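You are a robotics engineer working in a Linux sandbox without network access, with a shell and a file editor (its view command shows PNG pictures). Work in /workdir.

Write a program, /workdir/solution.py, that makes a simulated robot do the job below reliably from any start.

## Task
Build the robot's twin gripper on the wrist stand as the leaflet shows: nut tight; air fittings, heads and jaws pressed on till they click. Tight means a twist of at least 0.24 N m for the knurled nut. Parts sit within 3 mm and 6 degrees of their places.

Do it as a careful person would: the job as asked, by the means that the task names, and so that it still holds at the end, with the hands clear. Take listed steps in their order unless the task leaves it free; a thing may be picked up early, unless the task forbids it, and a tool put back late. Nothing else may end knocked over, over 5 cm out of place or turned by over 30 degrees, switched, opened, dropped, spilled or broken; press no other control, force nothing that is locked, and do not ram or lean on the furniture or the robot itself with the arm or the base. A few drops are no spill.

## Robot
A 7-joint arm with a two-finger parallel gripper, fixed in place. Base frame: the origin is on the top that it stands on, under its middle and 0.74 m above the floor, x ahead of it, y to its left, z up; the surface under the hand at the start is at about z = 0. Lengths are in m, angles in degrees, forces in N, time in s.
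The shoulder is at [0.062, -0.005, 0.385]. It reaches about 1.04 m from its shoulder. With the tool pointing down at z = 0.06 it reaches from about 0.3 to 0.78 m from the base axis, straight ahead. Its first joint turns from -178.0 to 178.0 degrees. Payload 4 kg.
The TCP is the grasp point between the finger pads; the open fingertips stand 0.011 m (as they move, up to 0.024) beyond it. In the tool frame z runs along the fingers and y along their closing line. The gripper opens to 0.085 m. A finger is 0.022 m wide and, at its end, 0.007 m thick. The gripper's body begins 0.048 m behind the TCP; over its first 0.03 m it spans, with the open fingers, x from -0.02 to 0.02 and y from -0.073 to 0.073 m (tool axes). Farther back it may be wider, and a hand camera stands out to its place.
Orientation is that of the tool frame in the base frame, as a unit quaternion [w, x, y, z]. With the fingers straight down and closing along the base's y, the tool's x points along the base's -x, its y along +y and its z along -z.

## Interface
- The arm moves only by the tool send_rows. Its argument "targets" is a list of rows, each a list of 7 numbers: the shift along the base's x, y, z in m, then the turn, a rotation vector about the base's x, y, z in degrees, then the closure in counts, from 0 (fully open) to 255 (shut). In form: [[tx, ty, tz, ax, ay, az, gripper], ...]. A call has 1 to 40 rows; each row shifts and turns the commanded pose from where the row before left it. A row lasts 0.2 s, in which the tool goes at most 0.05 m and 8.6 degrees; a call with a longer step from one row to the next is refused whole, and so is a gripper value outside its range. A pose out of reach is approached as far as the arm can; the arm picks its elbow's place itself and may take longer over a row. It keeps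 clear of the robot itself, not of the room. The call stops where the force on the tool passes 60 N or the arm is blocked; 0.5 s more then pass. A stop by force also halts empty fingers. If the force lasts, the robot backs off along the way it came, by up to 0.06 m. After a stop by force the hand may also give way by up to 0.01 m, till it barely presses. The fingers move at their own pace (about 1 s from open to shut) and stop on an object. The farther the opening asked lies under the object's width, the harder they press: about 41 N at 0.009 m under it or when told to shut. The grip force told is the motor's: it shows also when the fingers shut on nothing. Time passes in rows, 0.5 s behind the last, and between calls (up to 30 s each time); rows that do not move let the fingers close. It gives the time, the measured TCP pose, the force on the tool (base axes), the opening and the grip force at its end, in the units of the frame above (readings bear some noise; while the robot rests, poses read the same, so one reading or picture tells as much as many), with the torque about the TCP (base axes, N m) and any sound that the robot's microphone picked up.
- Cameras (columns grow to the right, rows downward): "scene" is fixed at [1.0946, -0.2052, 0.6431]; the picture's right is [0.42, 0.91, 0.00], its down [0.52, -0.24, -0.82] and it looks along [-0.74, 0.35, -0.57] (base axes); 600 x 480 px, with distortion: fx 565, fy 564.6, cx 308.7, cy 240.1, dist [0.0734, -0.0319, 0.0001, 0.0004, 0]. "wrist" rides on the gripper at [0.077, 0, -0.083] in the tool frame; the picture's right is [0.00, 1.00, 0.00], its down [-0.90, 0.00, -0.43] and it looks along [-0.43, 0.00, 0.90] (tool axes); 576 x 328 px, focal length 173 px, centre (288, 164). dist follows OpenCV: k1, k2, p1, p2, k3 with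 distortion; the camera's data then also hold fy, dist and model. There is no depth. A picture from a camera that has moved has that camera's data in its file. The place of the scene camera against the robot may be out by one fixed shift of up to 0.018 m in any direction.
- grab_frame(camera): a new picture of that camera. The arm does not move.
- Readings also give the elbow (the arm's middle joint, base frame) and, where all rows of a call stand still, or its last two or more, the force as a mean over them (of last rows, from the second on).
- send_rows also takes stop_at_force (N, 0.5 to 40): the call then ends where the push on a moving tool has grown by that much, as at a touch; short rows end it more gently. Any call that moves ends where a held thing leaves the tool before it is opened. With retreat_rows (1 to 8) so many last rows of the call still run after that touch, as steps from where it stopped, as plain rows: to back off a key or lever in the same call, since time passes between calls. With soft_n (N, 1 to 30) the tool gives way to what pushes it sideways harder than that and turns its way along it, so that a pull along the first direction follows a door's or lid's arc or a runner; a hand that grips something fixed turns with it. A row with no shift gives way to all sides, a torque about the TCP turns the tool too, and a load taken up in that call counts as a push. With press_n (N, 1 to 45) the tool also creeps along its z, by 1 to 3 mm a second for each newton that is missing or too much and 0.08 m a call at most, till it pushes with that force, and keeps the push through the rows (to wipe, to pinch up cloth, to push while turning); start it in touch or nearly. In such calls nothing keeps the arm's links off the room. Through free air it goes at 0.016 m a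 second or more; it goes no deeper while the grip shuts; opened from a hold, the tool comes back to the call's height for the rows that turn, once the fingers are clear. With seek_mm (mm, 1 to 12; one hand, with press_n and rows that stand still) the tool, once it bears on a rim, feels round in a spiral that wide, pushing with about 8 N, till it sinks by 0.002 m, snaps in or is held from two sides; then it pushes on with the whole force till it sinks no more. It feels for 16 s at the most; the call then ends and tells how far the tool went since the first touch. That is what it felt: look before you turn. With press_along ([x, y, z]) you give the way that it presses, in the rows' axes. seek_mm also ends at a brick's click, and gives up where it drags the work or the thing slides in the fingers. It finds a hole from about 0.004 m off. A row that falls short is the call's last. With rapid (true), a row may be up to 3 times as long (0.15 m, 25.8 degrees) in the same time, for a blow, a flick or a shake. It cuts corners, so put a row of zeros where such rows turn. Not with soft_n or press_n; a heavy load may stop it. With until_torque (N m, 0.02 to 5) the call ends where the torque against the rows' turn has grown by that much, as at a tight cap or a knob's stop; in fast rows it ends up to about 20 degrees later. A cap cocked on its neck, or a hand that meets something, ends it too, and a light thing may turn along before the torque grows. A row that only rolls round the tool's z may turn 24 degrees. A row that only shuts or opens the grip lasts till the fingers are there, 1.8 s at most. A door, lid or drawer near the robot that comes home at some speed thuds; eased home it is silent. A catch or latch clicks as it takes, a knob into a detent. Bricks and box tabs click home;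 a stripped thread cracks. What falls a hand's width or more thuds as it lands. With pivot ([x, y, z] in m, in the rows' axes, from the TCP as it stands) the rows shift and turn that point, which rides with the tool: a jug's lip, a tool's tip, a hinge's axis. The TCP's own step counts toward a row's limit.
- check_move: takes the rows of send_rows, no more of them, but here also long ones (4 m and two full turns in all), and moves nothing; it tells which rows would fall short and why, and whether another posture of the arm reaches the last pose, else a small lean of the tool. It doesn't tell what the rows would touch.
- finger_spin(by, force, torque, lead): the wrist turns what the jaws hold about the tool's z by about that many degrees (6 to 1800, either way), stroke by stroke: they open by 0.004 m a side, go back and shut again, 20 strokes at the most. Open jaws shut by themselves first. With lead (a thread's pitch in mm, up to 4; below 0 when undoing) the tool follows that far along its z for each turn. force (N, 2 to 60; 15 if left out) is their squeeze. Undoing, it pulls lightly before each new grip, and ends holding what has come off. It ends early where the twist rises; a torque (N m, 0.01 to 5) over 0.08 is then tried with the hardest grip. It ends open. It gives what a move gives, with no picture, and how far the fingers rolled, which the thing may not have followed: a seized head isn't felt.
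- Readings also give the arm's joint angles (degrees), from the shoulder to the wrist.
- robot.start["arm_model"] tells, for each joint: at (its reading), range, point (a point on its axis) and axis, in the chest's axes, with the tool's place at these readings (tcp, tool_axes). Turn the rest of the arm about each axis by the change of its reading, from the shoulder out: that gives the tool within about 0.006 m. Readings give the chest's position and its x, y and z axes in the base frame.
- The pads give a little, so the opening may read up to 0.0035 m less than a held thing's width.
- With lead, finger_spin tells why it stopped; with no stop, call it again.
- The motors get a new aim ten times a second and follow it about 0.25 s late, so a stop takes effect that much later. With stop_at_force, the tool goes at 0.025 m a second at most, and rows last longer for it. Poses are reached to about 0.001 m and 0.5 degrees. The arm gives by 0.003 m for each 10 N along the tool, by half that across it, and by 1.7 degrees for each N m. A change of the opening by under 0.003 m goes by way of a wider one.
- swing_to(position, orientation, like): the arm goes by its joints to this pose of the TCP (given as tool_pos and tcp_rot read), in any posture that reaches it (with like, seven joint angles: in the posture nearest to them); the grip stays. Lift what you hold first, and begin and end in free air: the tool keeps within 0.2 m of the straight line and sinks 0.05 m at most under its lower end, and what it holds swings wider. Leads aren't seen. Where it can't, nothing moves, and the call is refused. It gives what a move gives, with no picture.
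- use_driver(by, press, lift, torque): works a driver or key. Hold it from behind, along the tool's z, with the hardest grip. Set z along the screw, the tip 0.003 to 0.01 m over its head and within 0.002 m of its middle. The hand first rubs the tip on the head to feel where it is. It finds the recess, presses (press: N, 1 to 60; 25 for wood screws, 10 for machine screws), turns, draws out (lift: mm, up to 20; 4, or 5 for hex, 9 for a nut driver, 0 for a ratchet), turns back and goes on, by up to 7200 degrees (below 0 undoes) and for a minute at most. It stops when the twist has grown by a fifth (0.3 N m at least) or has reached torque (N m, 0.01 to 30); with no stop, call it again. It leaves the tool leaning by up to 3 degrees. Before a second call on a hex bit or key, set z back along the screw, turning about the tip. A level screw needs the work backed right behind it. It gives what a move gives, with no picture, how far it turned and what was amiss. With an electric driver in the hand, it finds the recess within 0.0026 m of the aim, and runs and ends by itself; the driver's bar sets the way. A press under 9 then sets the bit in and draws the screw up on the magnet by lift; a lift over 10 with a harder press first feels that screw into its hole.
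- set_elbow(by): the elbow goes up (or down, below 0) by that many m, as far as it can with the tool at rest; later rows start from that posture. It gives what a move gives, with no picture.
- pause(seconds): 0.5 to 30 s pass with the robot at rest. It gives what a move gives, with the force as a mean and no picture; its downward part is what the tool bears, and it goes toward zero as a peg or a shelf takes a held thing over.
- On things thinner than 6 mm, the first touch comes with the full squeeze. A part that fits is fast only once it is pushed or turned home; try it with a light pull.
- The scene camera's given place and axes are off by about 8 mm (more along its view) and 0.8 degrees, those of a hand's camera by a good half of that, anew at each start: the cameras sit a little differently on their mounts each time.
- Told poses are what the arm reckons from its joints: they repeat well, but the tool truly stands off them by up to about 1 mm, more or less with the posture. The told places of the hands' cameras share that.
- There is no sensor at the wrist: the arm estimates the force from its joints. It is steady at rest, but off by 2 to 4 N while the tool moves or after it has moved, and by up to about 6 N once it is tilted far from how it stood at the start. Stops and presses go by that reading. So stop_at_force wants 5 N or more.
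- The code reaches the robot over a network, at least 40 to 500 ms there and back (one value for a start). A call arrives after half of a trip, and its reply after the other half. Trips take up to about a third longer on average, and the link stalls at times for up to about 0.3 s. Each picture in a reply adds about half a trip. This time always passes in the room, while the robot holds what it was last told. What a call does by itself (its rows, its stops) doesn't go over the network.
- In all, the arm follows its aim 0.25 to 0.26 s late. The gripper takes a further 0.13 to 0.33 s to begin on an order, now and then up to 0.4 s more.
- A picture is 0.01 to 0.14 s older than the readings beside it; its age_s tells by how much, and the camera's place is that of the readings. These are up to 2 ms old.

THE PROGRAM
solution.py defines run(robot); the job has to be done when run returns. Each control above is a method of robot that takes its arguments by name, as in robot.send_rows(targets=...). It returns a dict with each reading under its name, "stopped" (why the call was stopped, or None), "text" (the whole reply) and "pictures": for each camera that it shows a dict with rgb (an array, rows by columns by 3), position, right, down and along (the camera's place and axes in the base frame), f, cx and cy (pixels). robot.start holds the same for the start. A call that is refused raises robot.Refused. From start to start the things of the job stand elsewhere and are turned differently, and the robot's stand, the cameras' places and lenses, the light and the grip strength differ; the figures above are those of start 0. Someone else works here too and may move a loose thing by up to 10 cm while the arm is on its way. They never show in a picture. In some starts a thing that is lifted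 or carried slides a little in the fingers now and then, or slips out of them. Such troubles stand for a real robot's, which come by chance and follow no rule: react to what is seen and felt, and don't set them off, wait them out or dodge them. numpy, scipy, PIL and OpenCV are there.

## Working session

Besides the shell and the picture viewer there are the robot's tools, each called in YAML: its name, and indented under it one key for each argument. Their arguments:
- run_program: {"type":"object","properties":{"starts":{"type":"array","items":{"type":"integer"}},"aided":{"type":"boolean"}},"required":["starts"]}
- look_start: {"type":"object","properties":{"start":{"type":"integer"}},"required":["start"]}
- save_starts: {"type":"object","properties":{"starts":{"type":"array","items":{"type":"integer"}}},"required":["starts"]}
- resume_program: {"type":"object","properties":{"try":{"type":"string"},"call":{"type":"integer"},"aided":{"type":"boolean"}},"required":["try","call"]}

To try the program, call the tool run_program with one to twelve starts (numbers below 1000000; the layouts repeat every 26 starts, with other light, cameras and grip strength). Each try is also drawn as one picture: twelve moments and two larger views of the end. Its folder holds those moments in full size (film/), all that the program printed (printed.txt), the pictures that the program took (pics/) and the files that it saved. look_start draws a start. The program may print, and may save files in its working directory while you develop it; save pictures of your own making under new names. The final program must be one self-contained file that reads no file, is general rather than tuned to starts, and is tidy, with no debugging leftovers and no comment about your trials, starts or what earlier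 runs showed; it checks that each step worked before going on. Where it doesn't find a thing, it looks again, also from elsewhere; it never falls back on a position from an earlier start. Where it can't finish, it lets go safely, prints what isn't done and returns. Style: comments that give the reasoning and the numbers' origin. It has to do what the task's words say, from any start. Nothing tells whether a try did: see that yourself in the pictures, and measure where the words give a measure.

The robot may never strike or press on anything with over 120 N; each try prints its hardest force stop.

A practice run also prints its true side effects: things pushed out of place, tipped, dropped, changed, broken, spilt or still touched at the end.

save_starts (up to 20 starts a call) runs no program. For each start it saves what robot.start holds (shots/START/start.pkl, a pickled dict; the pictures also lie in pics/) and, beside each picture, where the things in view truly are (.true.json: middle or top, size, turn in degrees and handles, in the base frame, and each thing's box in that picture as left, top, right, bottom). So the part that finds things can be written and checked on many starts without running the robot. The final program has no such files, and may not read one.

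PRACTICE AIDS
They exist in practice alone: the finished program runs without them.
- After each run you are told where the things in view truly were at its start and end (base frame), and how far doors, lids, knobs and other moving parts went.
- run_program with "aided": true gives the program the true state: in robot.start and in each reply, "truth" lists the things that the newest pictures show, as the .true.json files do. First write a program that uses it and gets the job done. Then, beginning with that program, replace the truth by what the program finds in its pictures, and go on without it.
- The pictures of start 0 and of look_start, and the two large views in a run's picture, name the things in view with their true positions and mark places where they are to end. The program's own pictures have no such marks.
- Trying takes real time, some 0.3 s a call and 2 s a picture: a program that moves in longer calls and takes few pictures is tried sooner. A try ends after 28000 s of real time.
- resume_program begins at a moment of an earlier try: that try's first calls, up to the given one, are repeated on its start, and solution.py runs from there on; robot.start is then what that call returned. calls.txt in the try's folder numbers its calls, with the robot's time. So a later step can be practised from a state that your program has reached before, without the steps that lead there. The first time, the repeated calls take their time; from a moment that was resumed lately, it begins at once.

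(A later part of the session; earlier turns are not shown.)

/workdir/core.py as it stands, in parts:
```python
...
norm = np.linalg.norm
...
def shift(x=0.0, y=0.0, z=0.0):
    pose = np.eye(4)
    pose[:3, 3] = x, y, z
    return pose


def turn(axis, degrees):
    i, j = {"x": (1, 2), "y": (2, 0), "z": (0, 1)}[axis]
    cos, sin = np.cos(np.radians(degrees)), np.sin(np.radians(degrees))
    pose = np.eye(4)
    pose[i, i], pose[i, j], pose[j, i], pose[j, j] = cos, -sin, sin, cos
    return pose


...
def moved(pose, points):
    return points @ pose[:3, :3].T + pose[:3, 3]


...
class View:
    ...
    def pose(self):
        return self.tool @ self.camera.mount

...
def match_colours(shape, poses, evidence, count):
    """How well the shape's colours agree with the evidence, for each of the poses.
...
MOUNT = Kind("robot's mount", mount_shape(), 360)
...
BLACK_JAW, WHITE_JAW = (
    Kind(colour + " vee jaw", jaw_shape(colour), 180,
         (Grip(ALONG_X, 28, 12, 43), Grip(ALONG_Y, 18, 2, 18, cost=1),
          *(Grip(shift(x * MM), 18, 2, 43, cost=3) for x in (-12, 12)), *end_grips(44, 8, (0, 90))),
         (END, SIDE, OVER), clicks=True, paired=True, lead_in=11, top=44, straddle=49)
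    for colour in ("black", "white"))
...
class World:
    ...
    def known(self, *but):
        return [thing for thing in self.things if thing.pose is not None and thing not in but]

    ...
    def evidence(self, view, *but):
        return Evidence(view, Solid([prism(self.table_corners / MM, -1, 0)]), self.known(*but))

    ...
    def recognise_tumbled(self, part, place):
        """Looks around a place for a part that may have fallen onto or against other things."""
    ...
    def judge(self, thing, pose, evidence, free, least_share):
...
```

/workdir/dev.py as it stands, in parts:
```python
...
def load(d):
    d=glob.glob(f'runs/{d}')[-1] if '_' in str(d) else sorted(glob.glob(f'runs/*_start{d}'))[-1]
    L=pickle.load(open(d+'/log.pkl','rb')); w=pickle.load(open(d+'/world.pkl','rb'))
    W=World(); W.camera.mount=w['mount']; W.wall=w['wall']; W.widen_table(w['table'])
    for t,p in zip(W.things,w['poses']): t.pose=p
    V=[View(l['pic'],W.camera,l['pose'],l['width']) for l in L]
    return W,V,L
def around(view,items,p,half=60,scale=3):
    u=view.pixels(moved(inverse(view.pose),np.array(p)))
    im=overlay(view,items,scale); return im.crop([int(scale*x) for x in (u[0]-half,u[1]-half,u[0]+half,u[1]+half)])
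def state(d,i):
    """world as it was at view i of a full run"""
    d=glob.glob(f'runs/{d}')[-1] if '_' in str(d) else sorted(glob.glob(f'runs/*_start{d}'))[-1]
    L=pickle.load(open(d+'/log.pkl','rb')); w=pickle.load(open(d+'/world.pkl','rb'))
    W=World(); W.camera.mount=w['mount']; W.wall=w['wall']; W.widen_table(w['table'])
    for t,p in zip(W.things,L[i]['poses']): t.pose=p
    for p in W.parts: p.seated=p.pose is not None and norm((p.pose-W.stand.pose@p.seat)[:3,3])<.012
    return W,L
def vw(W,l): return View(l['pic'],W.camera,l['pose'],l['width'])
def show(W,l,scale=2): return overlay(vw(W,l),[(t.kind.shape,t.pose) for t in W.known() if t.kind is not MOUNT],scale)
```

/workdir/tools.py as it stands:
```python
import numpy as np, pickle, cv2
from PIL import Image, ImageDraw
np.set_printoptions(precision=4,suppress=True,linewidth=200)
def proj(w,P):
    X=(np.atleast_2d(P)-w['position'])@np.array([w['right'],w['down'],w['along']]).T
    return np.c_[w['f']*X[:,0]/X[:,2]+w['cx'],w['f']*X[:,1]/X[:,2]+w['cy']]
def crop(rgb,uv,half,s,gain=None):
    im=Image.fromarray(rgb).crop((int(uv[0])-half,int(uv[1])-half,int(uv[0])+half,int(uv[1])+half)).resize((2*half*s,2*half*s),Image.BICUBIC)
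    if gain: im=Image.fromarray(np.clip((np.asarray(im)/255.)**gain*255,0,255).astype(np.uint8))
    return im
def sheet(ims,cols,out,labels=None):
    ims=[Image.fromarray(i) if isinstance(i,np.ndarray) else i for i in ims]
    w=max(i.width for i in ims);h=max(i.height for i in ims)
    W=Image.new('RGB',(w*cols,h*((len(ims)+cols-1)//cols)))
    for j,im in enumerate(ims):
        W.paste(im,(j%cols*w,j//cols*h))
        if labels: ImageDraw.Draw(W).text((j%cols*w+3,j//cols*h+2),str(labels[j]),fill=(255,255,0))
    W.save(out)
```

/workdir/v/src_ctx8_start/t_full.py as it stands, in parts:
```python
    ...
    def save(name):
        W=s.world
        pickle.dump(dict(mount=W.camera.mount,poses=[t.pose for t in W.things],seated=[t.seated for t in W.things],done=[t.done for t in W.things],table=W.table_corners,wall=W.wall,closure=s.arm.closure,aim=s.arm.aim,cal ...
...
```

```bash
cd /workdir; export OMP_NUM_THREADS=1; cat runs/027_start182/log.txt | head -22 | cut -c1-250; python - <<'E'
from dev import *
W,L=state('027_start182',50)
print(len(L))
for i in range(47,58):
    ts=[t for t in L[i]['truth'] or [] if t['name']=='thin dowel']
    print(i,L[i]['pose'][:3,3].round(3),[(t['centre'],t.get('size'),t.get('yaw'),t.get('foot_top_z')) for t in ts])
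print(W.holder.pose.round(3))
ims=[around(vw(W,L[i]),[(t.kind.shape,t.pose) for t in W.known() if t.kind is not MOUNT],(0.641,0.305,0.021),half=50,scale=4) for i in (49,50,51,56,57,58)]
im=Image.new('RGB',(1200,800))
for k,x in enumerate(ims): im.paste(x,(k%3*400,k//3*400))
im.save('v/a.png')
E
```

```text
[43 65s] calibrated 0.8375646308373826
[68 171s] STEP thick dowel cpu 78
[78 200s] recovered v23 thick dowel 0 None cpu 97
[105 263s] recovered v30 thick dowel 1 None cpu 122
[119 291s] recovered v34 thick dowel 2 (array([715.2,  85.2,   0. ]), 'up', [0.0, 0.0, 1.0], 'flat', np.True_, 'err', (array([ 0.2, -0.8,  0. ]), 0)) cpu 129
[123 303s] confirm v35 thick dowel [715.2  85.2   0. ] moved [0.3 0.2 0. ] err (array([ 0.5, -0.6,  0. ]), 0) cost 1.8 lean 0 spin 70 seat True w16 off0 pitch 0
[126 309s] closed 15.5 None F [ 1.  -0.4  1.4]
[127 309s] grasped v36 [-0.  -0.1 -0.5] 0.72 err (array([0.4, 0.5, 0. ]), 0)
[131 317s] held v37 [-0.1  0.  -0.1] 0.74  [ 0.   0.2 -1.1] 0.76 err (array([-0.3, -0.3,  0.1]), 0)
[131 317s] seat v37 [ 0.   0.  -0.4  0.1] 0.82 held err (array([-0.3, -0.3,  0.1]), 0)
[132 319s] push [-0.1 -0.2 17.4] aim [ 0.  0. 17.] F [ 1.4 -1.2  0. ]  15.5
[133 323s]   * send_rows {'stop_at_force': 10} stopped in row 13: the force on the tool changed by as much as was asked; the commanded pose now lies on the row's line, as far along as the tool got None
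[133 323s] push [ 0.3 -0.1  0.6] aim [0.  0.  0.6] F [ 0.8 -0.2  2.3]  15.5
[136 326s] height v38 [ 0.3 -0.2  0.6] 0.8 err (array([-0.1,  0.1,  0. ]), 0)
[136 326s] STEP thin dowel cpu 132
[156 372s] recovered v45 thin dowel 0 (array([703.2, 367.8,   0. ]), 'up', [0.0, 0.0, 1.0], 'flat', np.True_, 'err', (array([ 0.2, -0.2,  0. ]), 0)) cpu 147
[161 386s] confirm v46 thin dowel [703.2 367.8   0. ] moved [0.6 0.8 0. ] err (array([0.8, 0.6, 0. ]), 0) cost 2.5 lean 10 spin -27 seat True w12 off0 pitch 0
[164 393s] closed 12.0 None F [ 2.  -1.4  1.8]
[165 393s] grasped v47 [0.  0.6 0.2] 0.7 err (array([ 0.2,  0.5, -0. ]), 0)
[166 396s] FORCED DROP thin dowel [609.7 284.4  72.6]
[167 397s] PRINT Trying again: the thin dowel slipped out of the fingers.
[191 448s] recovered v55 thin dowel 0 None cpu 171
84
47 [0.706 0.369 0.041] [([0.703, 0.368, 0.016], [0.012, 0.012, 0.032], -119.0, [0.0, 0.032])]
48 [0.613 0.286 0.114] [([0.641, 0.305, 0.021], [0.012, 0.012, 0.032], -139.0, [0.009, 0.033])]
49 [0.611 0.284 0.114] [([0.641, 0.305, 0.021], [0.012, 0.012, 0.032], -139.0, [0.009, 0.033])]
50 [0.61  0.285 0.115] [([0.641, 0.305, 0.021], [0.012, 0.012, 0.032], -139.0, [0.009, 0.033])]
51 [0.61  0.285 0.115] [([0.641, 0.305, 0.021], [0.012, 0.012, 0.032], -139.0, [0.009, 0.033])]
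52 [0.432 0.215 0.16 ] [([0.641, 0.305, 0.021], [0.012, 0.012, 0.032], -139.0, [0.009, 0.033])]
53 [0.293 0.234 0.16 ] [([0.641, 0.305, 0.021], [0.012, 0.012, 0.032], -139.0, [0.009, 0.033])]
54 [0.294 0.233 0.16 ] [([0.641, 0.305, 0.021], [0.012, 0.012, 0.032], -139.0, [0.009, 0.033])]
55 [0.379 0.086 0.16 ] [([0.641, 0.305, 0.021], [0.012, 0.012, 0.032], -139.0, [0.009, 0.033])]
56 [0.435 0.14  0.116] [([0.641, 0.305, 0.021], [0.012, 0.012, 0.032], -139.0, [0.009, 0.033])]
57 [0.435 0.14  0.115] [([0.641, 0.305, 0.021], [0.012, 0.012, 0.032], -139.0, [0.009, 0.033])]
[[-1.    -0.002  0.     0.72 ]
 [ 0.002 -1.     0.     0.3  ]
 [ 0.     0.     1.     0.   ]
 [ 0.     0.     0.     1.   ]]
```

View /workdir/v/a.png

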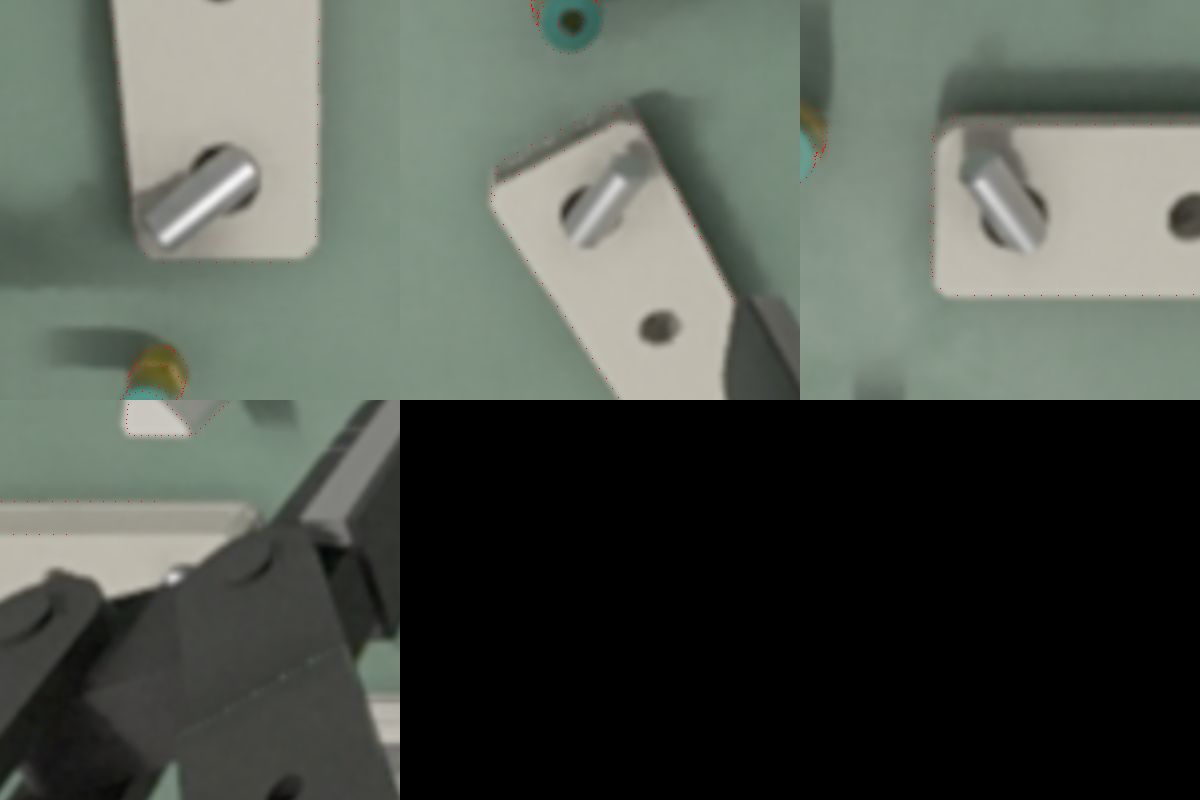

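```bash
cd /workdir; export OMP_NUM_THREADS=1; python - <<'E'
from dev import *
np.set_printoptions(precision=2,suppress=True,linewidth=200)
W,L=state('027_start182',52)
W.views=[vw(W,L[i]) for i in (48,49,50,51)]
part=W.parts[1]
def D(*a):
    if not isinstance(a[0],str): print(moved(a[1],a[0].kind.shape.middle)*1000,a[1][:3,2],np.array(a[2:],float)*[1,1,1,1,1,1000])
core.DEBUG=D
W.recognise_tumbled(part,np.array([.61,.284,.07]))
print(part.pose)
ev=[W.evidence(v) for v in W.views]
for yaw in (-139,41,-49,131):
  for tilt in (65,115):
    P=shift(.641,.305,.021)@turn('z',yaw)@turn('y',tilt)@shift(z=-.016)
    print(yaw,tilt,[match_colours(part.kind.shape,P[None],[e],300)[:,0] for e in ev]); W.judge(part,P,ev,True,.6)
im=show(W,L[49]); im.save('v/a.png')
print([t for t in L[49]['truth'] if 'holder' in t['name']])
E
```

```text
[639.5  311.81  16.  ] [0. 0. 1.] [444.02 495.95   0.46   0.88   0.64   7.69]
[497.52 206.31  16.  ] [0. 0. 1.] [ 63.55 188.37   0.14   0.51   0.13   4.93]
[447.03 231.59  16.  ] [0. 0. 1.] [  8.5  104.31   0.37   0.25   0.03   4.93]
[495.02 209.08   6.  ] [0.3  0.96 0.  ] [182.68 251.23   0.39   0.53   0.06   4.98]
[502.74 242.38   6.  ] [-0.63  0.78  0.  ] [45.46 85.29  0.34  0.16  0.05  4.95]
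[445.5  226.32   6.  ] [-0.95 -0.32  0.  ] [37.9  96.12  0.34  0.31  0.03  4.98]
[642.76 306.24  19.7 ] [-0.66  0.67  0.34] [ 922.98 1078.63    0.63    0.97    0.32    6.92]
[643.08 306.21  19.21] [ 0.66 -0.68 -0.32] [ 950.17 1074.96    0.59    0.98    0.31    7.09]
[642.76 306.1   19.88] [ 0.66 -0.68 -0.33] [ 975.95 1089.76    0.63    0.96    0.3     6.28]
[643.03 306.27  19.36] [-0.66  0.68  0.33] [ 937.29 1084.56    0.59    0.97    0.31    6.74]
[642.99 306.21  19.2 ] [-0.66  0.67  0.33] [ 921.41 1066.      0.59    0.96    0.32    6.83]
[643.57 306.67  18.55] [ 0.6  -0.73  0.32] [ 846.09 1059.04    0.59    0.96    0.32    7.63]
[506.81 226.43  15.74] [ 0.13  0.75 -0.65] [ 90.68 208.36   0.29   0.56   0.17   4.8 ]
[488.59 228.18  65.64] [-0.77  0.56  0.3 ] [ 85.79 130.24   0.16   0.3    0.02  -1.15]
[509.62 228.65  66.68] [ 0.12 -0.97  0.19] [130.42 210.75   0.25   0.45   0.07 -12.52]
[501.75 215.95  61.69] [-0.12  0.99 -0.08] [ 78.74 158.13   0.26   0.44   0.07  -2.  ]
[500.46 229.85  64.53] [0.3  0.81 0.5 ] [116.3  162.73   0.35   0.43   0.07  -0.61]
[496.84 230.53  72.79] [ 0.52 -0.25  0.82] [113.78 178.38   0.22   0.32   0.03  -3.57]
None
-139 65 [array([ 87.96, 283.56, 311.04]), array([ 94.62, 299.09, 332.29]), array([ 80.97, 223.19, 249.5 ]), array([ 76.31, 285.92, 317.82])]
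[635.62 303.12  20.04] [-0.61 -0.5   0.61] [336.33 948.59   0.28   0.91   0.47   7.9 ]
-139 115 [array([108.27, 264.69, 304.84]), array([129.98, 285.75, 327.34]), array([ 44.95, 262.59, 280.92]), array([ 65.41, 284.15, 313.05])]
[637.53 302.44  19.13] [-0.68 -0.67 -0.31] [ 354.36 1041.56    0.32    0.93    0.48    6.69]
41 65 [array([ 75.71, 254.43, 296.16]), array([ 92.38, 278.99, 318.17]), array([ 52.25, 265.67, 278.97]), array([ 36.13, 290.16, 306.27])]
[637.34 303.06  17.12] [0.71 0.65 0.28] [ 255.44 1005.43    0.3     0.95    0.48    7.51]
41 115 [array([ 61.33, 294.78, 316.71]), array([ 71.04, 306.16, 338.13]), array([123.2 , 230.23, 259.64]), array([ 77.97, 307.14, 323.29])]
[635.61 303.21  19.95] [ 0.61  0.51 -0.61] [242.17 954.34   0.28   0.95   0.47   7.83]
-49 65 [array([274.47, 281.42, 293.15]), array([286.81, 287.19, 296.94]), array([208.62, 264.59, 281.26]), array([256.24, 299.88, 321.03])]
[643.46 306.55  17.17] [ 0.62 -0.76  0.21] [ 864.54 1062.83    0.6     0.97    0.31    7.6 ]
-49 115 [array([300.66, 301.39, 317.41]), array([320.71, 323.57, 338.17]), array([230.31, 234.56, 240.81]), array([255.47, 275.86, 286.64])]
[642.85 306.14  19.38] [ 0.66 -0.67 -0.34] [ 950.1  1079.84    0.63    0.97    0.32    7.22]
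131 65 [array([295.  , 300.18, 312.56]), array([316.14, 319.8 , 335.03]), array([221.93, 227.96, 234.89]), array([249.36, 266.94, 275.67])]
[642.8  306.17  19.45] [-0.66  0.67  0.35] [ 938.01 1073.65    0.64    0.97    0.32    7.12]
131 115 [array([279.45, 290.61, 301.26]), array([290.63, 294.83, 306.53]), array([217.76, 268.24, 281.56]), array([275.17, 303.95, 322.92])]
[643.43 306.59  17.04] [-0.62  0.76 -0.19] [ 866.43 1059.85    0.6     0.96    0.31    7.55]
[{'name': 'dowel holder', 'centre': [0.72, 0.3, 0.008], 'size': [0.194, 0.05, 0.016], 'yaw': 0.0, 'tilt': 0, 'foot_top_z': [0.0, 0.016]}]
```

View /workdir/v/a.png

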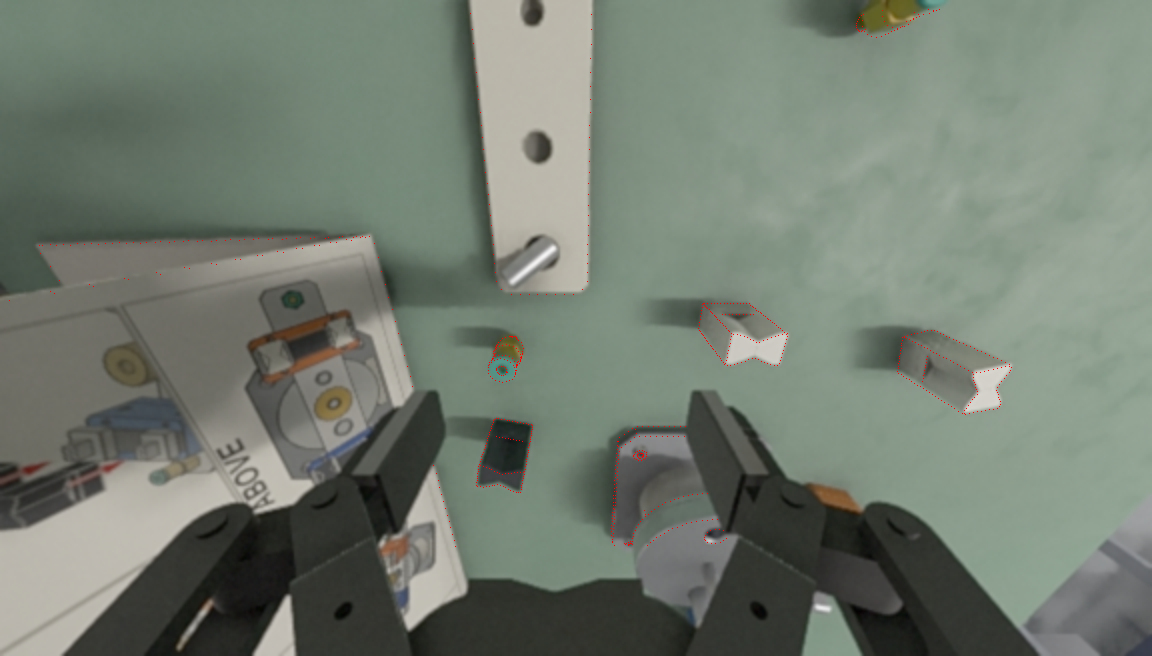

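```bash
cd /workdir; export OMP_NUM_THREADS=1; python - <<'E'
import pickle,glob,numpy as np
for d in sorted(glob.glob('runs/02[3-7]_start*')):
    try: L=pickle.load(open(d+'/log.pkl','rb'))
    except Exception as e: continue
    for name in ('leaflet','holder','stand'):
        prev=None; out=[]
        for i,l in enumerate(L):
            for t in l['truth'] or []:
                if name in t['name']:
                    cur=(t['centre'],t['yaw'],t.get('tilt'))
                    if prev is not None and (np.linalg.norm(np.subtract(cur[0],prev[1][0]))>.0015 or abs(cur[1]-prev[1][1])>1): out.append((prev,(i,l['call'],cur)))
                    prev=((i,l['call']),cur)
        if out: print(d,name,out)
E
```

```text
runs/024_start174 leaflet [(((68, 309), ([0.559, -0.192, 0.133], -92.0, 0)), (69, 317, ([0.571, -0.193, 0.133], -94.0, 0)))]
runs/027_start186 leaflet [(((26, 118), ([0.59, 0.176, 0.133], -43.0, 0)), (27, 124, ([0.61, 0.197, 0.133], -44.0, 0)))]
runs/027_start200 leaflet [(((29, 142), ([0.559, -0.192, 0.133], -92.0, 0)), (30, 147, ([0.58, -0.2, 0.133], -97.0, 0)))]
```

```bash
cd /workdir; awk -F'[][ ]' '$2>=95 && $2<=135' runs/027_start186/log.txt | cut -c1-230; sed -n 116,126p runs/027_start186/calls.txt | cut -c1-250; echo;  awk -F'[][ ]' '$2>=125 && $2<=160' runs/027_start200/log.txt | cut -c1-230; sed -n 140,150p runs/027_start200/calls.txt | cut -c1-250; echo; awk -F'[][ ]' '$2>=295 && $2<=330' runs/024_start174/log.txt | cut -c1-230;  cat src/60_room.py
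```

```text
[96 185s] confirm v21 thin dowel [532.4 -61.8   0. ] moved [-0.5 -0.5  0. ] err (array([-0. , -0.3,  0. ]), 0) cost 1.8 lean 0 spin 7 seat True w12 off0 pitch 0
[99 191s] closed 12.0 None F [-0.2 -1.3 -0.2]
[100 191s] grasped v22 [-0.1 -0.2 -0. ] 0.72 err (array([ 0.1, -0.2,  0.1]), 0)
[103 196s] held v23 [0.  0.1 0. ] 0.75  [-0.  0. -1.] 0.72 err (array([-0.2, -0.5,  0.1]), 0)
[103 196s] seat v23 [-0.2 -0.1 -0.5 -0.2] 0.79 held err (array([-0.2, -0.5,  0.1]), 0)
[104 198s] push [ 0.4  0.1 16.7] aim [ 0.  0. 17.] F [-0.1 -1.8 -0.5]  12.0
[105 201s] push [0.5 0.1 0.2] aim [ 0.  0. -4.] F [-1.1 -1.8  8.4]  12.0
[108 204s] height v24 [-0.1  0.4  0.2] 0.91 err (array([-0.1, -0.5,  0. ]), 0)
[108 204s] STEP carrier bar cpu 51
[114 218s] confirm v25 carrier bar [351.  151.6   0.1] moved [-0.6 -0.6  0. ] err (array([ 0.4, -0. , -0.4]), 0.2) cost 1.5 lean 0 spin 101 seat True w44 off0 pitch 0
[117 225s] closed 44.1 None F [ 0.3 -1.2  0.1]
[118 225s] grasped v26 [0.  0.  0.3] 0.82 err (array([ 0.4, -0. , -0.5]), 0.2)
[120 230s]   * send_rows {} None thud
[120 230s] FORCED DROP carrier bar [437.7  11.7 104.4]
[121 232s] PRINT Trying again: the carrier bar slipped out of the fingers.
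116 222.7 s send_rows
117 224.6 s send_rows
118 224.6 s grab_frame
119 228.2 s send_rows
120 230.5 s send_rows
121 231.8 s send_rows
122 232.6 s send_rows
123 233.7 s send_rows
124 233.8 s grab_frame
125 236.0 s send_rows
126 236.1 s grab_frame

[126 245s]   * send_rows {'stop_at_force': 8} stopped in row 11: the force on the tool changed by as much as was asked; the commanded pose now lies on the row's line, as far along as the tool got None
[126 245s] push [-0.2  0.5 -0.6] aim [ 0.   0.  -0.7] F [ 0.8  0.  -5.1]  42.0
[138 267s] confirm v28 carrier bar [366.1 130.7   0.1] moved [-0.4  1.1  0. ] err (array([-1.4, -0.2, -0.4]), -0.3) cost 1.6 lean 5 spin -11 seat True w44 off0 pitch 0
[141 274s] closed 44.0 None F [ 1.  -0.3 -0.1]
[142 274s] grasped v29 [0.  0.4 0.2] 0.79 err (array([-1.6, -0.6, -0.4]), -0.2)
[143 277s] FORCED DROP carrier bar [369.3 -17.5 113.4]
[144 278s] PRINT Trying again: the carrier bar slipped out of the fingers.
[157 297s] recovered v33 carrier bar 0 (array([362.2,  13.1,   0.1]), 'up', [0.0, 0.0, 1.0], 'flat', np.True_, 'err', (array([-0.8,  0.1, -0.4]), -0.1)) cpu 81
140 271.6 s send_rows
141 273.5 s send_rows
142 273.6 s grab_frame
143 276.6 s send_rows
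144 277.8 s send_rows
145 278.6 s send_rows
146 280.0 s send_rows
147 280.1 s grab_frame
148 282.3 s send_rows
149 282.4 s grab_frame
150 285.6 s send_rows

[296 779s] confirm v64 black vee jaw [ 272.7 -132.   116. ] moved [0. 0. 0.] err (array([-0.3, -1. , -2. ]), -0.1) cost 0.8 lean 10 spin 26 seat True w28 off0 pitch 0
[299 787s] closed 28.1 None F [0.9 1.7 1.6]
[300 787s] grasped v65 [-0.4  1.3  0.2] 0.84 err (array([-1.6, -0.3, -0.7]), 0.1)
[301 789s]   * send_rows {} None snap, pop
[303 790s] held v66 [ 0.1 -0.  -0. ] 0.31 SLID [28.3 -1.2 -0.2] 0.87 err (array([ 0.1, -0.1, -1.1]), -0.3)
[306 794s] held v67 [ 0.4 -0.2 -0.1] 0.28 SLID [28.1 -0.2 -4.7] 0.55 err (array([-10.6,  -1. ,   0.4]), 0.4)
[309 798s] held v68 [ 0.5 -0.2  0. ] 0.31 SLID [28.7 -5.3  4.6] 0.79 err (array([-3.2, -0.4, -2.1]), -0.2)
[309 798s] seat v68 [-1.1  0.1 -0.  -0. ] 0.35 held err (array([-3.2, -0.4, -2.1]), -0.2)
[310 800s] push [ 0.8 -0.7 14.8] aim [ 0.  0. 15.] F [ 0.8  2.2 -2.3]  28.1
[311 803s]   * send_rows {'stop_at_force': 10} stopped in row 8: the force on the tool changed by as much as was asked; the commanded pose now lies on the row's line, as far along as the tool got None
[311 803s] push [ 3.8 -1.   9.4] aim [0.  0.  9.5] F [-0.5  2.  -3.2]  28.1
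[312 805s] push [ 4.5 -0.7 10.6] aim [ 0.   0.  11.4] F [-0.3  1.6 -4.5]  28.1
[313 807s] push [ 6.9 -1.5  6.4] aim [0. 0. 3.] F [4.6 1.2 7.9]  28.1
[314 808s] push [ 6.5 -1.7  6.5] aim [0.  0.  4.9] F [4.2 1.8 4. ]  28.1
[317 812s] height v69 [-0.3  0.5  0.4] 0.27 err (array([-136.3,  -12. ,  116. ]), 8.9)
[318 814s] PRINT Trying again: there is no free way to where the hand has to go.
[319 814s] height v70 [-0.3  0.9  0.4] 0.24 err (array([-136.3,  -12. ,  116. ]), 8.9)
[320 815s] PRINT Trying again: there is no free way to where the hand has to go.
[321 815s] height v71 [-0.1  0.8  0.1] 0.23 err (array([-136.3,  -12. ,  116. ]), 8.9)
[322 817s] PRINT Trying again: there is no free way to where the hand has to go.
[323 817s] height v72 [-0.1  0.5 -0.1] 0.26 err (array([-136.3,  -12. ,  116. ]), 8.9)
[324 819s] PRINT Trying again: there is no free way to where the hand has to go.
[325 819s] height v73 [-0.2  0.5  0. ] 0.22 err (array([-136.3,  -12. ,  116. ]), 8.9)
[326 821s] PRINT Trying again: there is no free way to where the hand has to go.
[327 821s] height v74 [-0.2  0.5  0.1] 0.21 err (array([-136.3,  -12. ,  116. ]), 8.9)
[328 822s] PRINT Trying again: there is no free way to where the hand has to go.
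[329 822s] height v75 [-0.1  0.7  0. ] 0.23 err (array([-136.3,  -12. ,  116. ]), 8.9)
[330 824s] PRINT Trying again: there is no free way to where the hand has to go.
# ------------------------------------------------------------------- paths

MARGIN = 0.02           # kept from all things on the way; the arm cuts corners by up to half that
LOOK_OFF = 0.06         # the last look at a part is taken from this far before the grasp
SPIN_LIMIT = 155        # the last joint ends at about 175


@dataclass
class Body:
    """What moves with the tool: the hand at some opening, and perhaps a part in it."""
    opening: float
    load: Shape = None
    load_pose: np.ndarray = None        # in the tool frame

    @cached_property
    def cloud(self):
        points = hand(self.opening).cloud
        if self.load is None:
            return points
        return np.vstack([points, moved(self.load_pose, self.load.cloud[::7])])


class Room:
    """The free space as it is known now: points on all things, and a map of their heights."""
    CELL = 0.005

    def __init__(self, world, *but):
        self.wall, self.table = world.wall, world.table
        # The hand travels over any loose part (55 mm), even one that has been moved. But where
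        # the whole table is known, a part is carried low, so that it can't fall far.
        self.floors = 0.075, 0.065 if world.missing() else 0.03
        self.points = np.float32(np.vstack([moved(thing.pose, thing.kind.shape.cloud)
                                            for thing in world.known(*but)]))
        heights = np.zeros((round(2 * MAP_RANGE / self.CELL),) * 2, np.float32)
        np.maximum.at(heights, grid_cells(self.points, self.CELL), self.points[:, 2] + MARGIN)
        size = 2 * round(MARGIN / self.CELL) + 1
        self.heights = cv2.dilate(heights, cv2.getStructuringElement(cv2.MORPH_ELLIPSE,
                                                                     (size, size)))
        # The arm keeps its links clear of its own mount, but it doesn't know of the leaflet.
        card = moved(world.leaflet.pose, LEAFLET.shape.cloud)
        self.tall = card[card[:, 2] > 0.15][::9]

    def from_wall(self, points):
        return -(points @ self.wall[:3] + self.wall[3])

    def lift(self, pose, body):
        """How much higher the tool has to be to pass over everything here."""
        points = moved(pose, body.cloud)
        heights = self.heights[grid_cells(points, self.CELL)]
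        return (np.maximum(heights, self.floors[body.load is not None]) - points[:, 2]).max()

    def gap(self, pose, solid):
        """The least distance from a solid at this pose to any thing, up to MARGIN."""
        points = moved(np.float32(inverse(pose)), self.points)
        low, high = solid.corners.min(0) - MARGIN, solid.corners.max(0) + MARGIN
        for axis in (1, 0, 2):
            points = points[(points[:, axis] > low[axis]) & (points[:, axis] < high[axis])]
        return min(solid.gaps(points).min(initial=MARGIN),
                   self.from_wall(moved(pose, solid.corners)).min())

    def reaches(self, pose):
        """Whether the arm gets there with its links (46 mm in radius) clear of the room."""
        links = elbow_and_wrist(pose)
        if links is None:
            return False
        elbow, wrist = links
        # The elbow may be out by 0.1 m before it is raised again; behind the robot is its post.
        if (self.from_wall(elbow) < 0.15 or self.from_wall(wrist) < 0.08
                or abs(bearing(wrist - SHOULDER)) > 130):
            return False
        for a, b in ((SHOULDER, elbow), (elbow, wrist)):
            along = np.clip((self.tall - a) @ (b - a) / norm(b - a) ** 2, 0, 1)
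            if norm(self.tall - a - along[:, None] * (b - a), axis=1).min() < 0.07:
                return False
        return True

    def way_out(self, pose, body, least=0.002, directions=None):
        """Poses on a way from here into the open, and the hand's narrowest gap on it.

        The way is straight, or else bends upward after LOOK_OFF. It is None where the hand
        would come nearer than `least` to anything, or the part in it nearer than it is at first.
        """
        back = -pose[:3, 2]
        if directions is None:
            directions = [back] if back[2] > 0.99 else [back, UP, back * [1, 1, 0.3]]
        loaded = body.load is not None
        leeway = min(self.gap(pose @ body.load_pose, body.load) - MM, least) if loaded else 0
        ways = [(direction / norm(direction), np.inf) for direction in directions]
        for direction, straight in ways + [(one, LOOK_OFF) for one, _ in ways if one[2] < 0.99]:
            way, narrowest = [], MARGIN
            for distance in np.arange(0, 0.35, 0.012):
                ahead = nudged(pose, direction * min(distance, straight)
                               + UP * max(distance - straight, 0))
                if not self.reaches(ahead):
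                    break
                narrowest = min(narrowest, self.gap(ahead, hand(body.opening)))
                if narrowest < least or (
                        loaded and self.gap(ahead @ body.load_pose, body.load) < leeway):
                    break
                way.append(ahead)
                if self.lift(ahead, body) <= 0:
                    return way, narrowest
            if not way:
                break
        return None, 0

    def route(self, start, goal, body):
        """Poses between two stances in the open that arch over all things; None if none do."""
        # How far the hand's outermost points go for a change of 1 in each term of a stance.
        length = np.abs(goal - start) @ [0.012, 1, 1, 0.005, 0.005, 0.002]
        shares = np.linspace(0, 1, int(length / MARGIN) + 8)
        best = None
        for bow in (0, -0.08, 0.08, -0.16, 0.16):
            stances = start + shares[:, None] * (goal - start)
            stances[:, 1] += bow * np.sin(np.pi * shares)
            lifts = np.array([max(self.lift(pose_of(stance), body), 0) for stance in stances])
            # Once up it stays up till the last thing is passed, and it climbs a step early.
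            lifts = np.maximum.reduce([lifts, np.r_[lifts[1:], 0], np.r_[0, lifts[:-1]]])
            needed = stances[:, 2] + lifts
            stances[:, 2] = np.minimum(np.maximum.accumulate(needed),
                                       np.maximum.accumulate(needed[::-1])[::-1])
            poses = [pose_of(stance) for stance in stances]
            cost = lifts.max() + abs(bow) / 2
            if body.load is not None:
                # A part is kept well over the table.
                inland = inside(self.table, np.array(poses)[:, :3, 3])
                cost += 5 * max(min(inland[0], inland[-1], 0.15) - inland.min(), 0)
            if (best is None or cost < best[0]) and all(
                    self.reaches(pose) and self.from_wall(moved(pose, body.cloud)).min() > 0.01
                    for pose in poses[1:-1]):
                best = cost, poses + [pose_of(goal)]
                if cost < 0.12:
                    break

    @cached_property
    def open_map(self):
        free = np.uint8(self.heights == 0)
        return self.CELL * (cv2.distanceTransform(free, cv2.DIST_L2, 5)
                            - cv2.distanceTransform(1 - free, cv2.DIST_L2, 5))

    def openness(self, points):
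        """How far points of the table are from its edge and all things; below 0 among them."""
        return np.minimum(self.open_map[grid_cells(points, self.CELL)], inside(self.table, points))

    def free_spots(self, stand):
        """Points of the table in easy reach with room to put a part down, the best first."""
        points = table_grid(self.table, 0.02)
        reach = norm(points[:, :2] - SHOULDER[:2], axis=1)
        points = points[(reach > 0.34) & (reach < 0.66) & (inside(self.table, points) > 0.05)]
        # The finished gripper will stand over the table this far from the stand's middle.
        beyond = np.abs(moved(inverse(stand), points)[:, :2]) - (0.15, 0.07)
        room = np.minimum(self.openness(points), norm(np.maximum(beyond, 0), axis=1))
        merit = (np.minimum(room, 0.09) - norm(points - stand[:3, 3], axis=1) / 25
                 - np.maximum(norm(points[:, :2] - SHOULDER[:2], axis=1) - 0.58, 0) / 3)
        spots = []
        for point in points[np.argsort(-merit)]:
            if len(spots) < 4 and all(norm(point - spot) > 0.06 for spot in spots):
                spots.append(point)
        return spots
```

```bash
cd /workdir; awk -F'[][ ]' '$2>=425 && $2<=545' runs/027_start200/log.txt | cut -c1-200 | sed 's/stopped in row.*/STOP/' ; awk -F'[][ ]' '$2>=795 && $2<=900' runs/027_start200/log.txt | cut -c1-200 | sed 's/stopped in row.*/STOP/'
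```

```text
[427 933s] held v84 [ 0.3  0.3 -0. ] 0.77  [ 0.4  0.3 -0. ] 0.76 err (array([-0.9,  0.7, -0.8]), -0.3)
[427 933s] seat v84 [-0.4 -1.  -0.5 -0.5] 0.75 held err (array([-0.9,  0.7, -0.8]), -0.3)
[428 935s] push [ 0.2 -0.3 13. ] aim [ 0.  0. 13.] F [ 0.4 -0.2 -2.9]  42.0
[429 937s] push [ 0.1 -0.1  3.3] aim [0. 0. 3.] F [ 1.1  0.8 -3.1]  42.0
[430 939s]   * send_rows {} None snap
[430 939s] push [ 0.1 -0.2  0.2] aim [ 0.  0. -4.] F [0.5 1.8 6.6] snap 42.0
[433 942s] height v85 [-1.2 -0.4 -0.5] 0.85 err (array([-0.6,  0.3, -0.5]), -0.1)
[433 942s] STEP black vee jaw cpu 163
[437 948s] confirm v86 black vee jaw [ 420.3 -116.2    0.1] moved [ 0.  -0.3  0. ] err (array([-0.7, -0.5,  0. ]), 0.3) cost 1.9 lean 15 spin 86 seat True w28 off0 pitch 0
[440 954s] closed 27.9 None F [ 0.1  1.2 -1.1]
[441 954s] grasped v87 [0.1 0.3 0.2] 0.78 err (array([-0.3, -0.7, -0. ]), 0.3)
[442 957s]   * send_rows {} None thud
[443 958s]   * send_rows {} STOP
[444 959s] PRINT Trying again: the black vee jaw slipped out of the fingers.
[466 992s] recovered v91 black vee jaw 0 (array([ 279.8, -159.7,   24. ]), 'up', [1.0, -0.04, -0.03], 'flat', np.False_, 'err', (array([-0.6, -0. , -0.7]), -15.9)) cpu 180
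[477 1024s] confirm v92 black vee jaw [ 279.8 -159.7   24. ] moved [ 0.   0.2 -0.4] err (array([-0.5,  0.2, -0.7]), -32.2) cost 14.8 lean 62 spin -135 seat True w18 off12 pitch 0
[480 1030s] closed 18.0 None F [ 1.3  3.2 -1.3]
[481 1030s] grasped v93 [-0.1 -0.1 -0.1] 0.64 err (array([ 0.2,  0.3, -0.6]), 8.2)
[490 1043s] held v94 [ 0.   0.  -0.1] 0.81  [ 0.4 -0.1 -0.1] 0.82 err (array([-0.5,  1.5,  0.4]), 0.1)
[490 1043s] seat v94 [-0.4  0.8  0.1 -0.1] 0.7 held err (array([-0.5,  1.5,  0.4]), 0.1)
[491 1045s] push [-0.1  0.5 14.8] aim [ 0.  0. 15.] F [ 1.4 -0.6 -1.2]  18.0
[492 1047s]   * send_rows {'stop_at_force': 10} STOP
[492 1047s] push [ 0.3 -0.4 11.4] aim [ 0.   0.  11.5] F [ 2.2 -1.1  0.5]  18.0
[493 1048s] push [-0.3  0.7 13.7] aim [ 0.   0.  13.4] F [ 1.8 -0.1 -1.9]  18.0
[494 1050s]   * send_rows {'stop_at_force': 15} STOP
[494 1050s] push [-0.1  0.  11.2] aim [ 0.   0.  11.2] F [ 1.  -0.3  0.3]  18.0
[495 1051s] push [ 0.2  0.3 13.2] aim [ 0.   0.  13.2] F [ 1.   1.  -2.4]  18.0
[499 1055s] held v95 [ 0.   0.1 -0.1] 0.82  [ 0.5 -0.1 -0.1] 0.83 err (array([-0.2,  1.8, -0.1]), 0.7)
[499 1055s] seat v95 [-0.7  1.  -0.3  0.1] 0.69 held err (array([-0.2,  1.8, -0.1]), 0.7)
[500 1057s] push [ 0.4  0.2 15.4] aim [ 0.  0. 15.] F [ 1.1 -0.3 -1.7]  18.0
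[501 1059s]   * send_rows {'stop_at_force': 10} STOP
[501 1059s] push [ 0.3 -0.3 11.7] aim [ 0.   0.  11.6] F [-0.7 -1.3 -0.4]  18.0
[502 1060s] push [-0.5  0.4 14.1] aim [ 0.   0.  13.7] F [ 0.1 -0.8 -2.3]  18.0
[503 1062s]   * send_rows {'stop_at_force': 15} STOP
[503 1062s] push [-0.4 -0.  11.5] aim [ 0.   0.  11.5] F [ 1.2 -0.5  0. ]  18.0
[504 1063s] push [ 0.1 -0.1 13.9] aim [ 0.   0.  13.5] F [ 1.2  0.8 -3. ]  18.0
[508 1067s] held v96 [ 0.   0.1 -0.1] 0.81  [ 1.1 -0.3 -0.1] 0.82 err (array([-0.9,  2. , -0.4]), 0.8)
[508 1067s] seat v96 [-0.5  0.5 -0.4  0.2] 0.67 held err (array([-0.9,  2. , -0.4]), 0.8)
[509 1069s] push [ 0.   0.1 15. ] aim [ 0.  0. 15.] F [ 0.5 -1.  -2.7]  18.0
[510 1070s]   * send_rows {'stop_at_force': 10} STOP
[510 1070s] push [ 0.2 -0.3 11.7] aim [ 0.   0.  11.8] F [ 1.  -0.8 -0.8]  18.0
[511 1072s] push [-0.3  0.3 14.2] aim [ 0.   0.  13.7] F [ 0.   0.1 -3.4]  18.0
[512 1074s]   * send_rows {'stop_at_force': 15} STOP
[512 1074s] push [-0.2 -0.4 11.6] aim [ 0.   0.  11.5] F [ 0.4 -0.7 -0.8]  18.0
[513 1075s] push [-0.1  0.7 14. ] aim [ 0.   0.  13.6] F [-0.1  0.7 -2.3]  18.0
[517 1078s] held v97 [ 0.   0.1 -0. ] 0.82  [ 0.5 -0.2 -0. ] 0.82 err (array([-1.1,  1.7,  0.1]), 0.9)
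[517 1078s] seat v97 [-0.4  0.6 -0.   0.3] 0.71 held err (array([-1.1,  1.7,  0.1]), 0.9)
[518 1080s] push [-0.   0.1 15.2] aim [ 0.  0. 15.] F [-0.2  0.3 -2.9]  18.0
[519 1082s]   * send_rows {'stop_at_force': 10} STOP
[519 1082s] push [-0.1 -0.8 11.5] aim [ 0.   0.  11.6] F [ 0.9 -0.6 -0.4]  18.0
[520 1084s] push [ 0.3 -0.5 13.2] aim [ 0.   0.  13.5] F [ 1.3  0.7 -3. ]  18.0
[521 1086s]   * send_rows {'stop_at_force': 15} STOP
[521 1086s] push [-0.  -0.6 11.3] aim [ 0.   0.  11.3] F [ 0.9  0.9 -0.7]  18.0
[522 1087s] push [ 0.1  0.5 13.3] aim [ 0.   0.  13.3] F [ 1.5  1.4 -2.9]  18.0
[523 1088s] PRINT Trying again: the black vee jaw won't go into its seat.
[526 1093s] held v98 [0.1 0.1 0. ] 0.74  [0.1 0.1 0.1] 0.76 err (array([0.1, 2.3, 0.2]), 0.1)
[528 1098s]   * send_rows {'stop_at_force': 8} STOP
[528 1098s] push [ 0.5 -0.2 -0.2] aim [ 0.   0.  -0.2] F [0.2 0.  0.8]  18.0
[535 1107s] confirm v99 black vee jaw [  80.  -340.     0.1] moved [-0.5 -1.1  0. ] err (array([-0.5,  0.9,  0. ]), -0.2) cost 1.9 lean 15 spin 47 seat True w28 off0 pitch 0
[538 1113s] closed 27.9 None F [ 0.6  0.6 -1.4]
[539 1113s] grasped v100 [ 0.4  0.4 -0.5] 0.71 err (array([-0.8,  1.2, -0.3]), -0.2)
[542 1118s] held v101 [ 0.2 -0.   0.2] 0.7  [0.3 0.  0.7] 0.7 err (array([-1.6, -0.1, -0.5]), -0.1)
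[542 1118s] seat v101 [-0.3  0.2 -0.9 -0.8] 0.83 held err (array([-1.6, -0.1, -0.5]), -0.1)
[543 1120s] push [ 0.8 -0.2 15.4] aim [ 0.  0. 15.] F [ 0.   0.5 -2. ]  27.9
[544 1122s]   * send_rows {'stop_at_force': 10} STOP
[544 1122s] push [ 0.8  0.1 12. ] aim [ 0.  0. 12.] F [ 0.   0.5 -1.1]  27.9
[545 1123s] push [ 0.1 -0.9 13.7] aim [ 0.  0. 14.] F [-0.2  0.3 -3.3]  27.9
[795 1487s] confirm v141 black vee jaw [ 209.1 -137.1  163.9] moved [ 0.3  0.  -2.9] err (array([ 8.7, -4.3,  0.1]), -84.2) cost 14.4 lean 37 spin 24 seat False w18 off0 pitch 90
[795 1487s] PRINT Trying again: the black vee jaw isn't where it was seen.
[800 1495s] confirm v142 black vee jaw [ 209.5 -137.1  161. ] moved [0. 0. 0.] err (array([ 8.7, -4.3,  0.1]), -84.2) cost 13.8 lean 33 spin -63 seat False w44 off0 pitch 0
[803 1501s] closed 18.0 None F [ 3.3  1.3 -1.4]
[805 1505s] PRINT Trying again: the grasp on the black vee jaw failed.
[820 1525s] recovered v146 black vee jaw 0 (array([296.5, -77.9,   0.1]), 'up', [0.0, 0.0, 1.0], 'flat', np.True_, 'err', (array([-0.5,  0.1,  0. ]), -0.8)) cpu 228
[824 1541s] confirm v147 black vee jaw [296.5 -77.9   0.1] moved [-0.4  0.1  0. ] err (array([-0.9,  0.2,  0. ]), 0.1) cost 1.7 lean 20 spin 30 seat True w28 off0 pitch 0
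[827 1547s] closed 27.9 None F [ 0.  -0.2 -1.3]
[828 1547s] grasped v148 [-0.1  0.1 -0.1] 0.84 err (array([-1. ,  0.2,  0.2]), 0.1)
[831 1551s] held v149 [ 0.  -0.   0.1] 0.8  [0.1 0.  0.5] 0.8 err (array([-1.3,  0.6, -0.1]), 0.1)
[831 1551s] seat v149 [-0.4 -0.2 -1.  -0.8] 0.78 held err (array([-1.3,  0.6, -0.1]), 0.1)
[832 1553s] push [ 0.   0.  14.9] aim [ 0.  0. 15.] F [ 1.3 -0.1 -2.3]  27.9
[833 1555s] push [ 0.3 -0.1  3. ] aim [0. 0. 3.] F [ 0.1  0.  -2.2]  27.9
[834 1556s]   * send_rows {} None snap
[834 1556s] push [ 0.7 -0.1  1.4] aim [0.  0.  1.5] F [ 0.7  0.9 -1.3] snap 27.9
[837 1560s] height v150 [-0.3 -0.1  0.1] 0.94 err (array([-1.3,  0.4, -0. ]), 0.9)
[837 1560s] STEP black vee jaw cpu 229
[842 1567s] confirm v151 black vee jaw [231.9 212.3   0.1] moved [-1.3  0.3  0. ] err (array([-0.4, -0.4,  0. ]), 0.3) cost 0.8 lean 10 spin 33 seat True w28 off0 pitch 0
[842 1567s] PRINT Trying again: the black vee jaw isn't where it was seen.
[846 1570s] confirm v152 black vee jaw [230.6 212.6   0.1] moved [ 0.  -0.2  0. ] err (array([-0.3, -0.6,  0. ]), -0.3) cost 0.8 lean 10 spin 23 seat True w28 off0 pitch 0
[849 1576s] closed 27.9 None F [-0.4 -0.9 -1. ]
[850 1576s] grasped v153 [ 0.  -0.1 -0.2] 0.88 err (array([-1. , -0.3,  0. ]), 0.7)
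[853 1582s] held v154 [ 0.   0.2 -0.2] 0.81  [-0.   0.2 -0.5] 0.84 err (array([-0.8,  0.1, -0.7]), -0.0)
[853 1582s] seat v154 [ 0.4 -0.4 -0.8 -0.5] 0.77 held err (array([-0.8,  0.1, -0.7]), -0.0)
[854 1584s] push [ 0.2 -0.1 15.1] aim [ 0.  0. 15.] F [ 0.2  0.5 -1.9]  27.9
[855 1586s] push [0.3 0.1 3. ] aim [0. 0. 3.] F [ 0.4  0.1 -1.7]  27.9
[856 1588s] push [ 0.1 -0.1  1.9] aim [0.  0.  1.5] F [0.  0.1 1. ]  27.9
[857 1589s]   * send_rows {} None snap
[859 1590s] height v155 [ 0.  -0.9 -0.2] 0.78 err (array([-1.3,  0.3, -0. ]), 0.9)
[859 1590s] STEP white vee jaw cpu 230
[868 1602s] confirm v156 white vee jaw [ 407.3 -302.5    0.1] moved [-0. -0.  0.] err (array([-0.8,  0.5,  0. ]), -0.3) cost 1.0 lean 0 spin -69 seat True w28 off0 pitch 0
[871 1608s] closed 27.9 None F [-0.7 -1.3  0.8]
[872 1608s] grasped v157 [0.2 0.9 0.1] 0.72 err (array([-0.6,  1.4, -0.2]), 0.4)
[876 1615s] held v158 [0.4 0.3 0.2] 0.93  [1.1 0.8 0.9] 0.97 err (array([ 0.9,  0.8, -1. ]), 0.1)
[876 1615s] seat v158 [-0.2  0.6 -0.4  0.1] 0.74 held err (array([ 0.9,  0.8, -1. ]), 0.1)
[877 1617s] push [-0.4  0.2 14.8] aim [ 0.  0. 15.] F [-0.2 -0.1 -0.7]  27.9
[878 1619s] push [-0.4 -0.3  3.3] aim [0. 0. 3.] F [-0.3  0.7  0.1]  27.9
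[879 1620s] push [-0.3 -0.   1.9] aim [0.  0.  1.8] F [0.  0.5 0.2]  27.9
[882 1622s] height v159 [ 0.  -0.1  1.3] 0.95 err (array([ 0.4,  0.4, -2. ]), -0.1)
[882 1622s] STEP white vee jaw cpu 231
[887 1629s] confirm v160 white vee jaw [ 288.8 -630.7    0.1] moved [0.3 0.7 0. ] err (array([0.1, 1.1, 0. ]), 0.4) cost 0.9 lean 0 spin -16 seat True w28 off0 pitch 0
[890 1635s] closed 27.9 None F [ 0.1 -0.4  0.8]
[891 1635s] grasped v161 [0.3 0.4 0.1] 0.79 err (array([-0.2,  1.4, -0.3]), 0.6)
[897 1645s] held v162 [0.4 0.2 0.3] 0.94  [0.6 0.4 0.4] 0.96 err (array([-0.6,  0.1, -0.4]), 0.0)
[897 1645s] seat v162 [ 0.1 -1.4 -0.4  0. ] 0.79 held err (array([-0.6,  0.1, -0.4]), 0.0)
[898 1647s] push [ 0.2  0.  14.5] aim [ 0.  0. 15.] F [-0.4 -0.7 -1.1]  27.9
[899 1649s] push [ 0.  -0.1  2.9] aim [0. 0. 3.] F [ 0.9 -2.  -0.6]  27.9
[900 1650s] push [0.2 0.  1.3] aim [0.  0.  1.5] F [ 0.4 -2.  -0.3]  27.9
```

```bash
cd /workdir; export OMP_NUM_THREADS=1; python - <<'E'
from dev import *
W,L=state('027_start200',99)
for i in (86,88,91,92,93,94,99,100,101,114,126,128,140,146,149):
    print(i,[(t['centre'],t['yaw'],t['tilt']) for t in L[i]['truth'] if t['name']=='black vee jaw'])
ims=[]
for i,p in ((88,(.28,-.16,.02)),(90,(.28,-.16,.02)),(92,(.28,-.16,.02)),(93,None),(94,None),(99,(.08,-.34,.02)),(100,None),(101,None)):
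    W,L=state('027_start200',i); l=L[i]
    if p is None: p=moved(l['pose']@l['in_hand'],BLACK_JAW.shape.middle)
    ims.append(around(vw(W,l),[],p,half=45,scale=4))
im=Image.new('RGB',(1440,720))
for k,x in enumerate(ims): im.paste(x,(k%4*360,k//4*360))
im.save('v/a.png')
E
```

```text
86 [([0.421, -0.116, 0.022], 171.0, 0), ([0.231, 0.213, 0.022], 169.0, 0)]
88 [([0.292, -0.141, 0.024], 22.0, 90), ([0.231, 0.213, 0.022], 169.0, 0)]
91 [([0.292, -0.141, 0.024], 22.0, 90), ([0.231, 0.213, 0.022], 169.0, 0)]
92 [([0.292, -0.141, 0.024], 22.0, 90), ([0.231, 0.213, 0.022], 169.0, 0)]
93 [([0.291, -0.141, 0.024], -19.0, 90), ([0.231, 0.213, 0.022], 169.0, 0)]
94 [([0.217, -0.132, 0.16], -90.0, 179), ([0.231, 0.213, 0.022], 169.0, 0)]
99 [([0.08, -0.342, 0.022], -120.0, 180), ([0.231, 0.213, 0.022], 169.0, 0)]
100 [([0.08, -0.342, 0.022], -120.0, 180), ([0.231, 0.213, 0.022], 169.0, 0)]
101 [([0.218, -0.131, 0.161], -90.0, 179), ([0.231, 0.213, 0.022], 169.0, 0)]
114 [([0.08, -0.342, 0.022], -150.0, 180), ([0.231, 0.213, 0.022], 169.0, 0)]
126 [([0.218, -0.131, 0.149], -91.0, 180), ([0.231, 0.213, 0.022], 169.0, 0)]
128 [([0.218, -0.131, 0.149], -91.0, 180), ([0.231, 0.213, 0.022], 169.0, 0)]
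140 [([0.219, -0.13, 0.149], -91.0, 180), ([0.231, 0.213, 0.022], 169.0, 0)]
146 [([0.297, -0.078, 0.022], 115.0, 0), ([0.231, 0.213, 0.022], 169.0, 0)]
149 [([0.218, -0.131, 0.161], 90.0, 0), ([0.231, 0.213, 0.022], 169.0, 0)]
```

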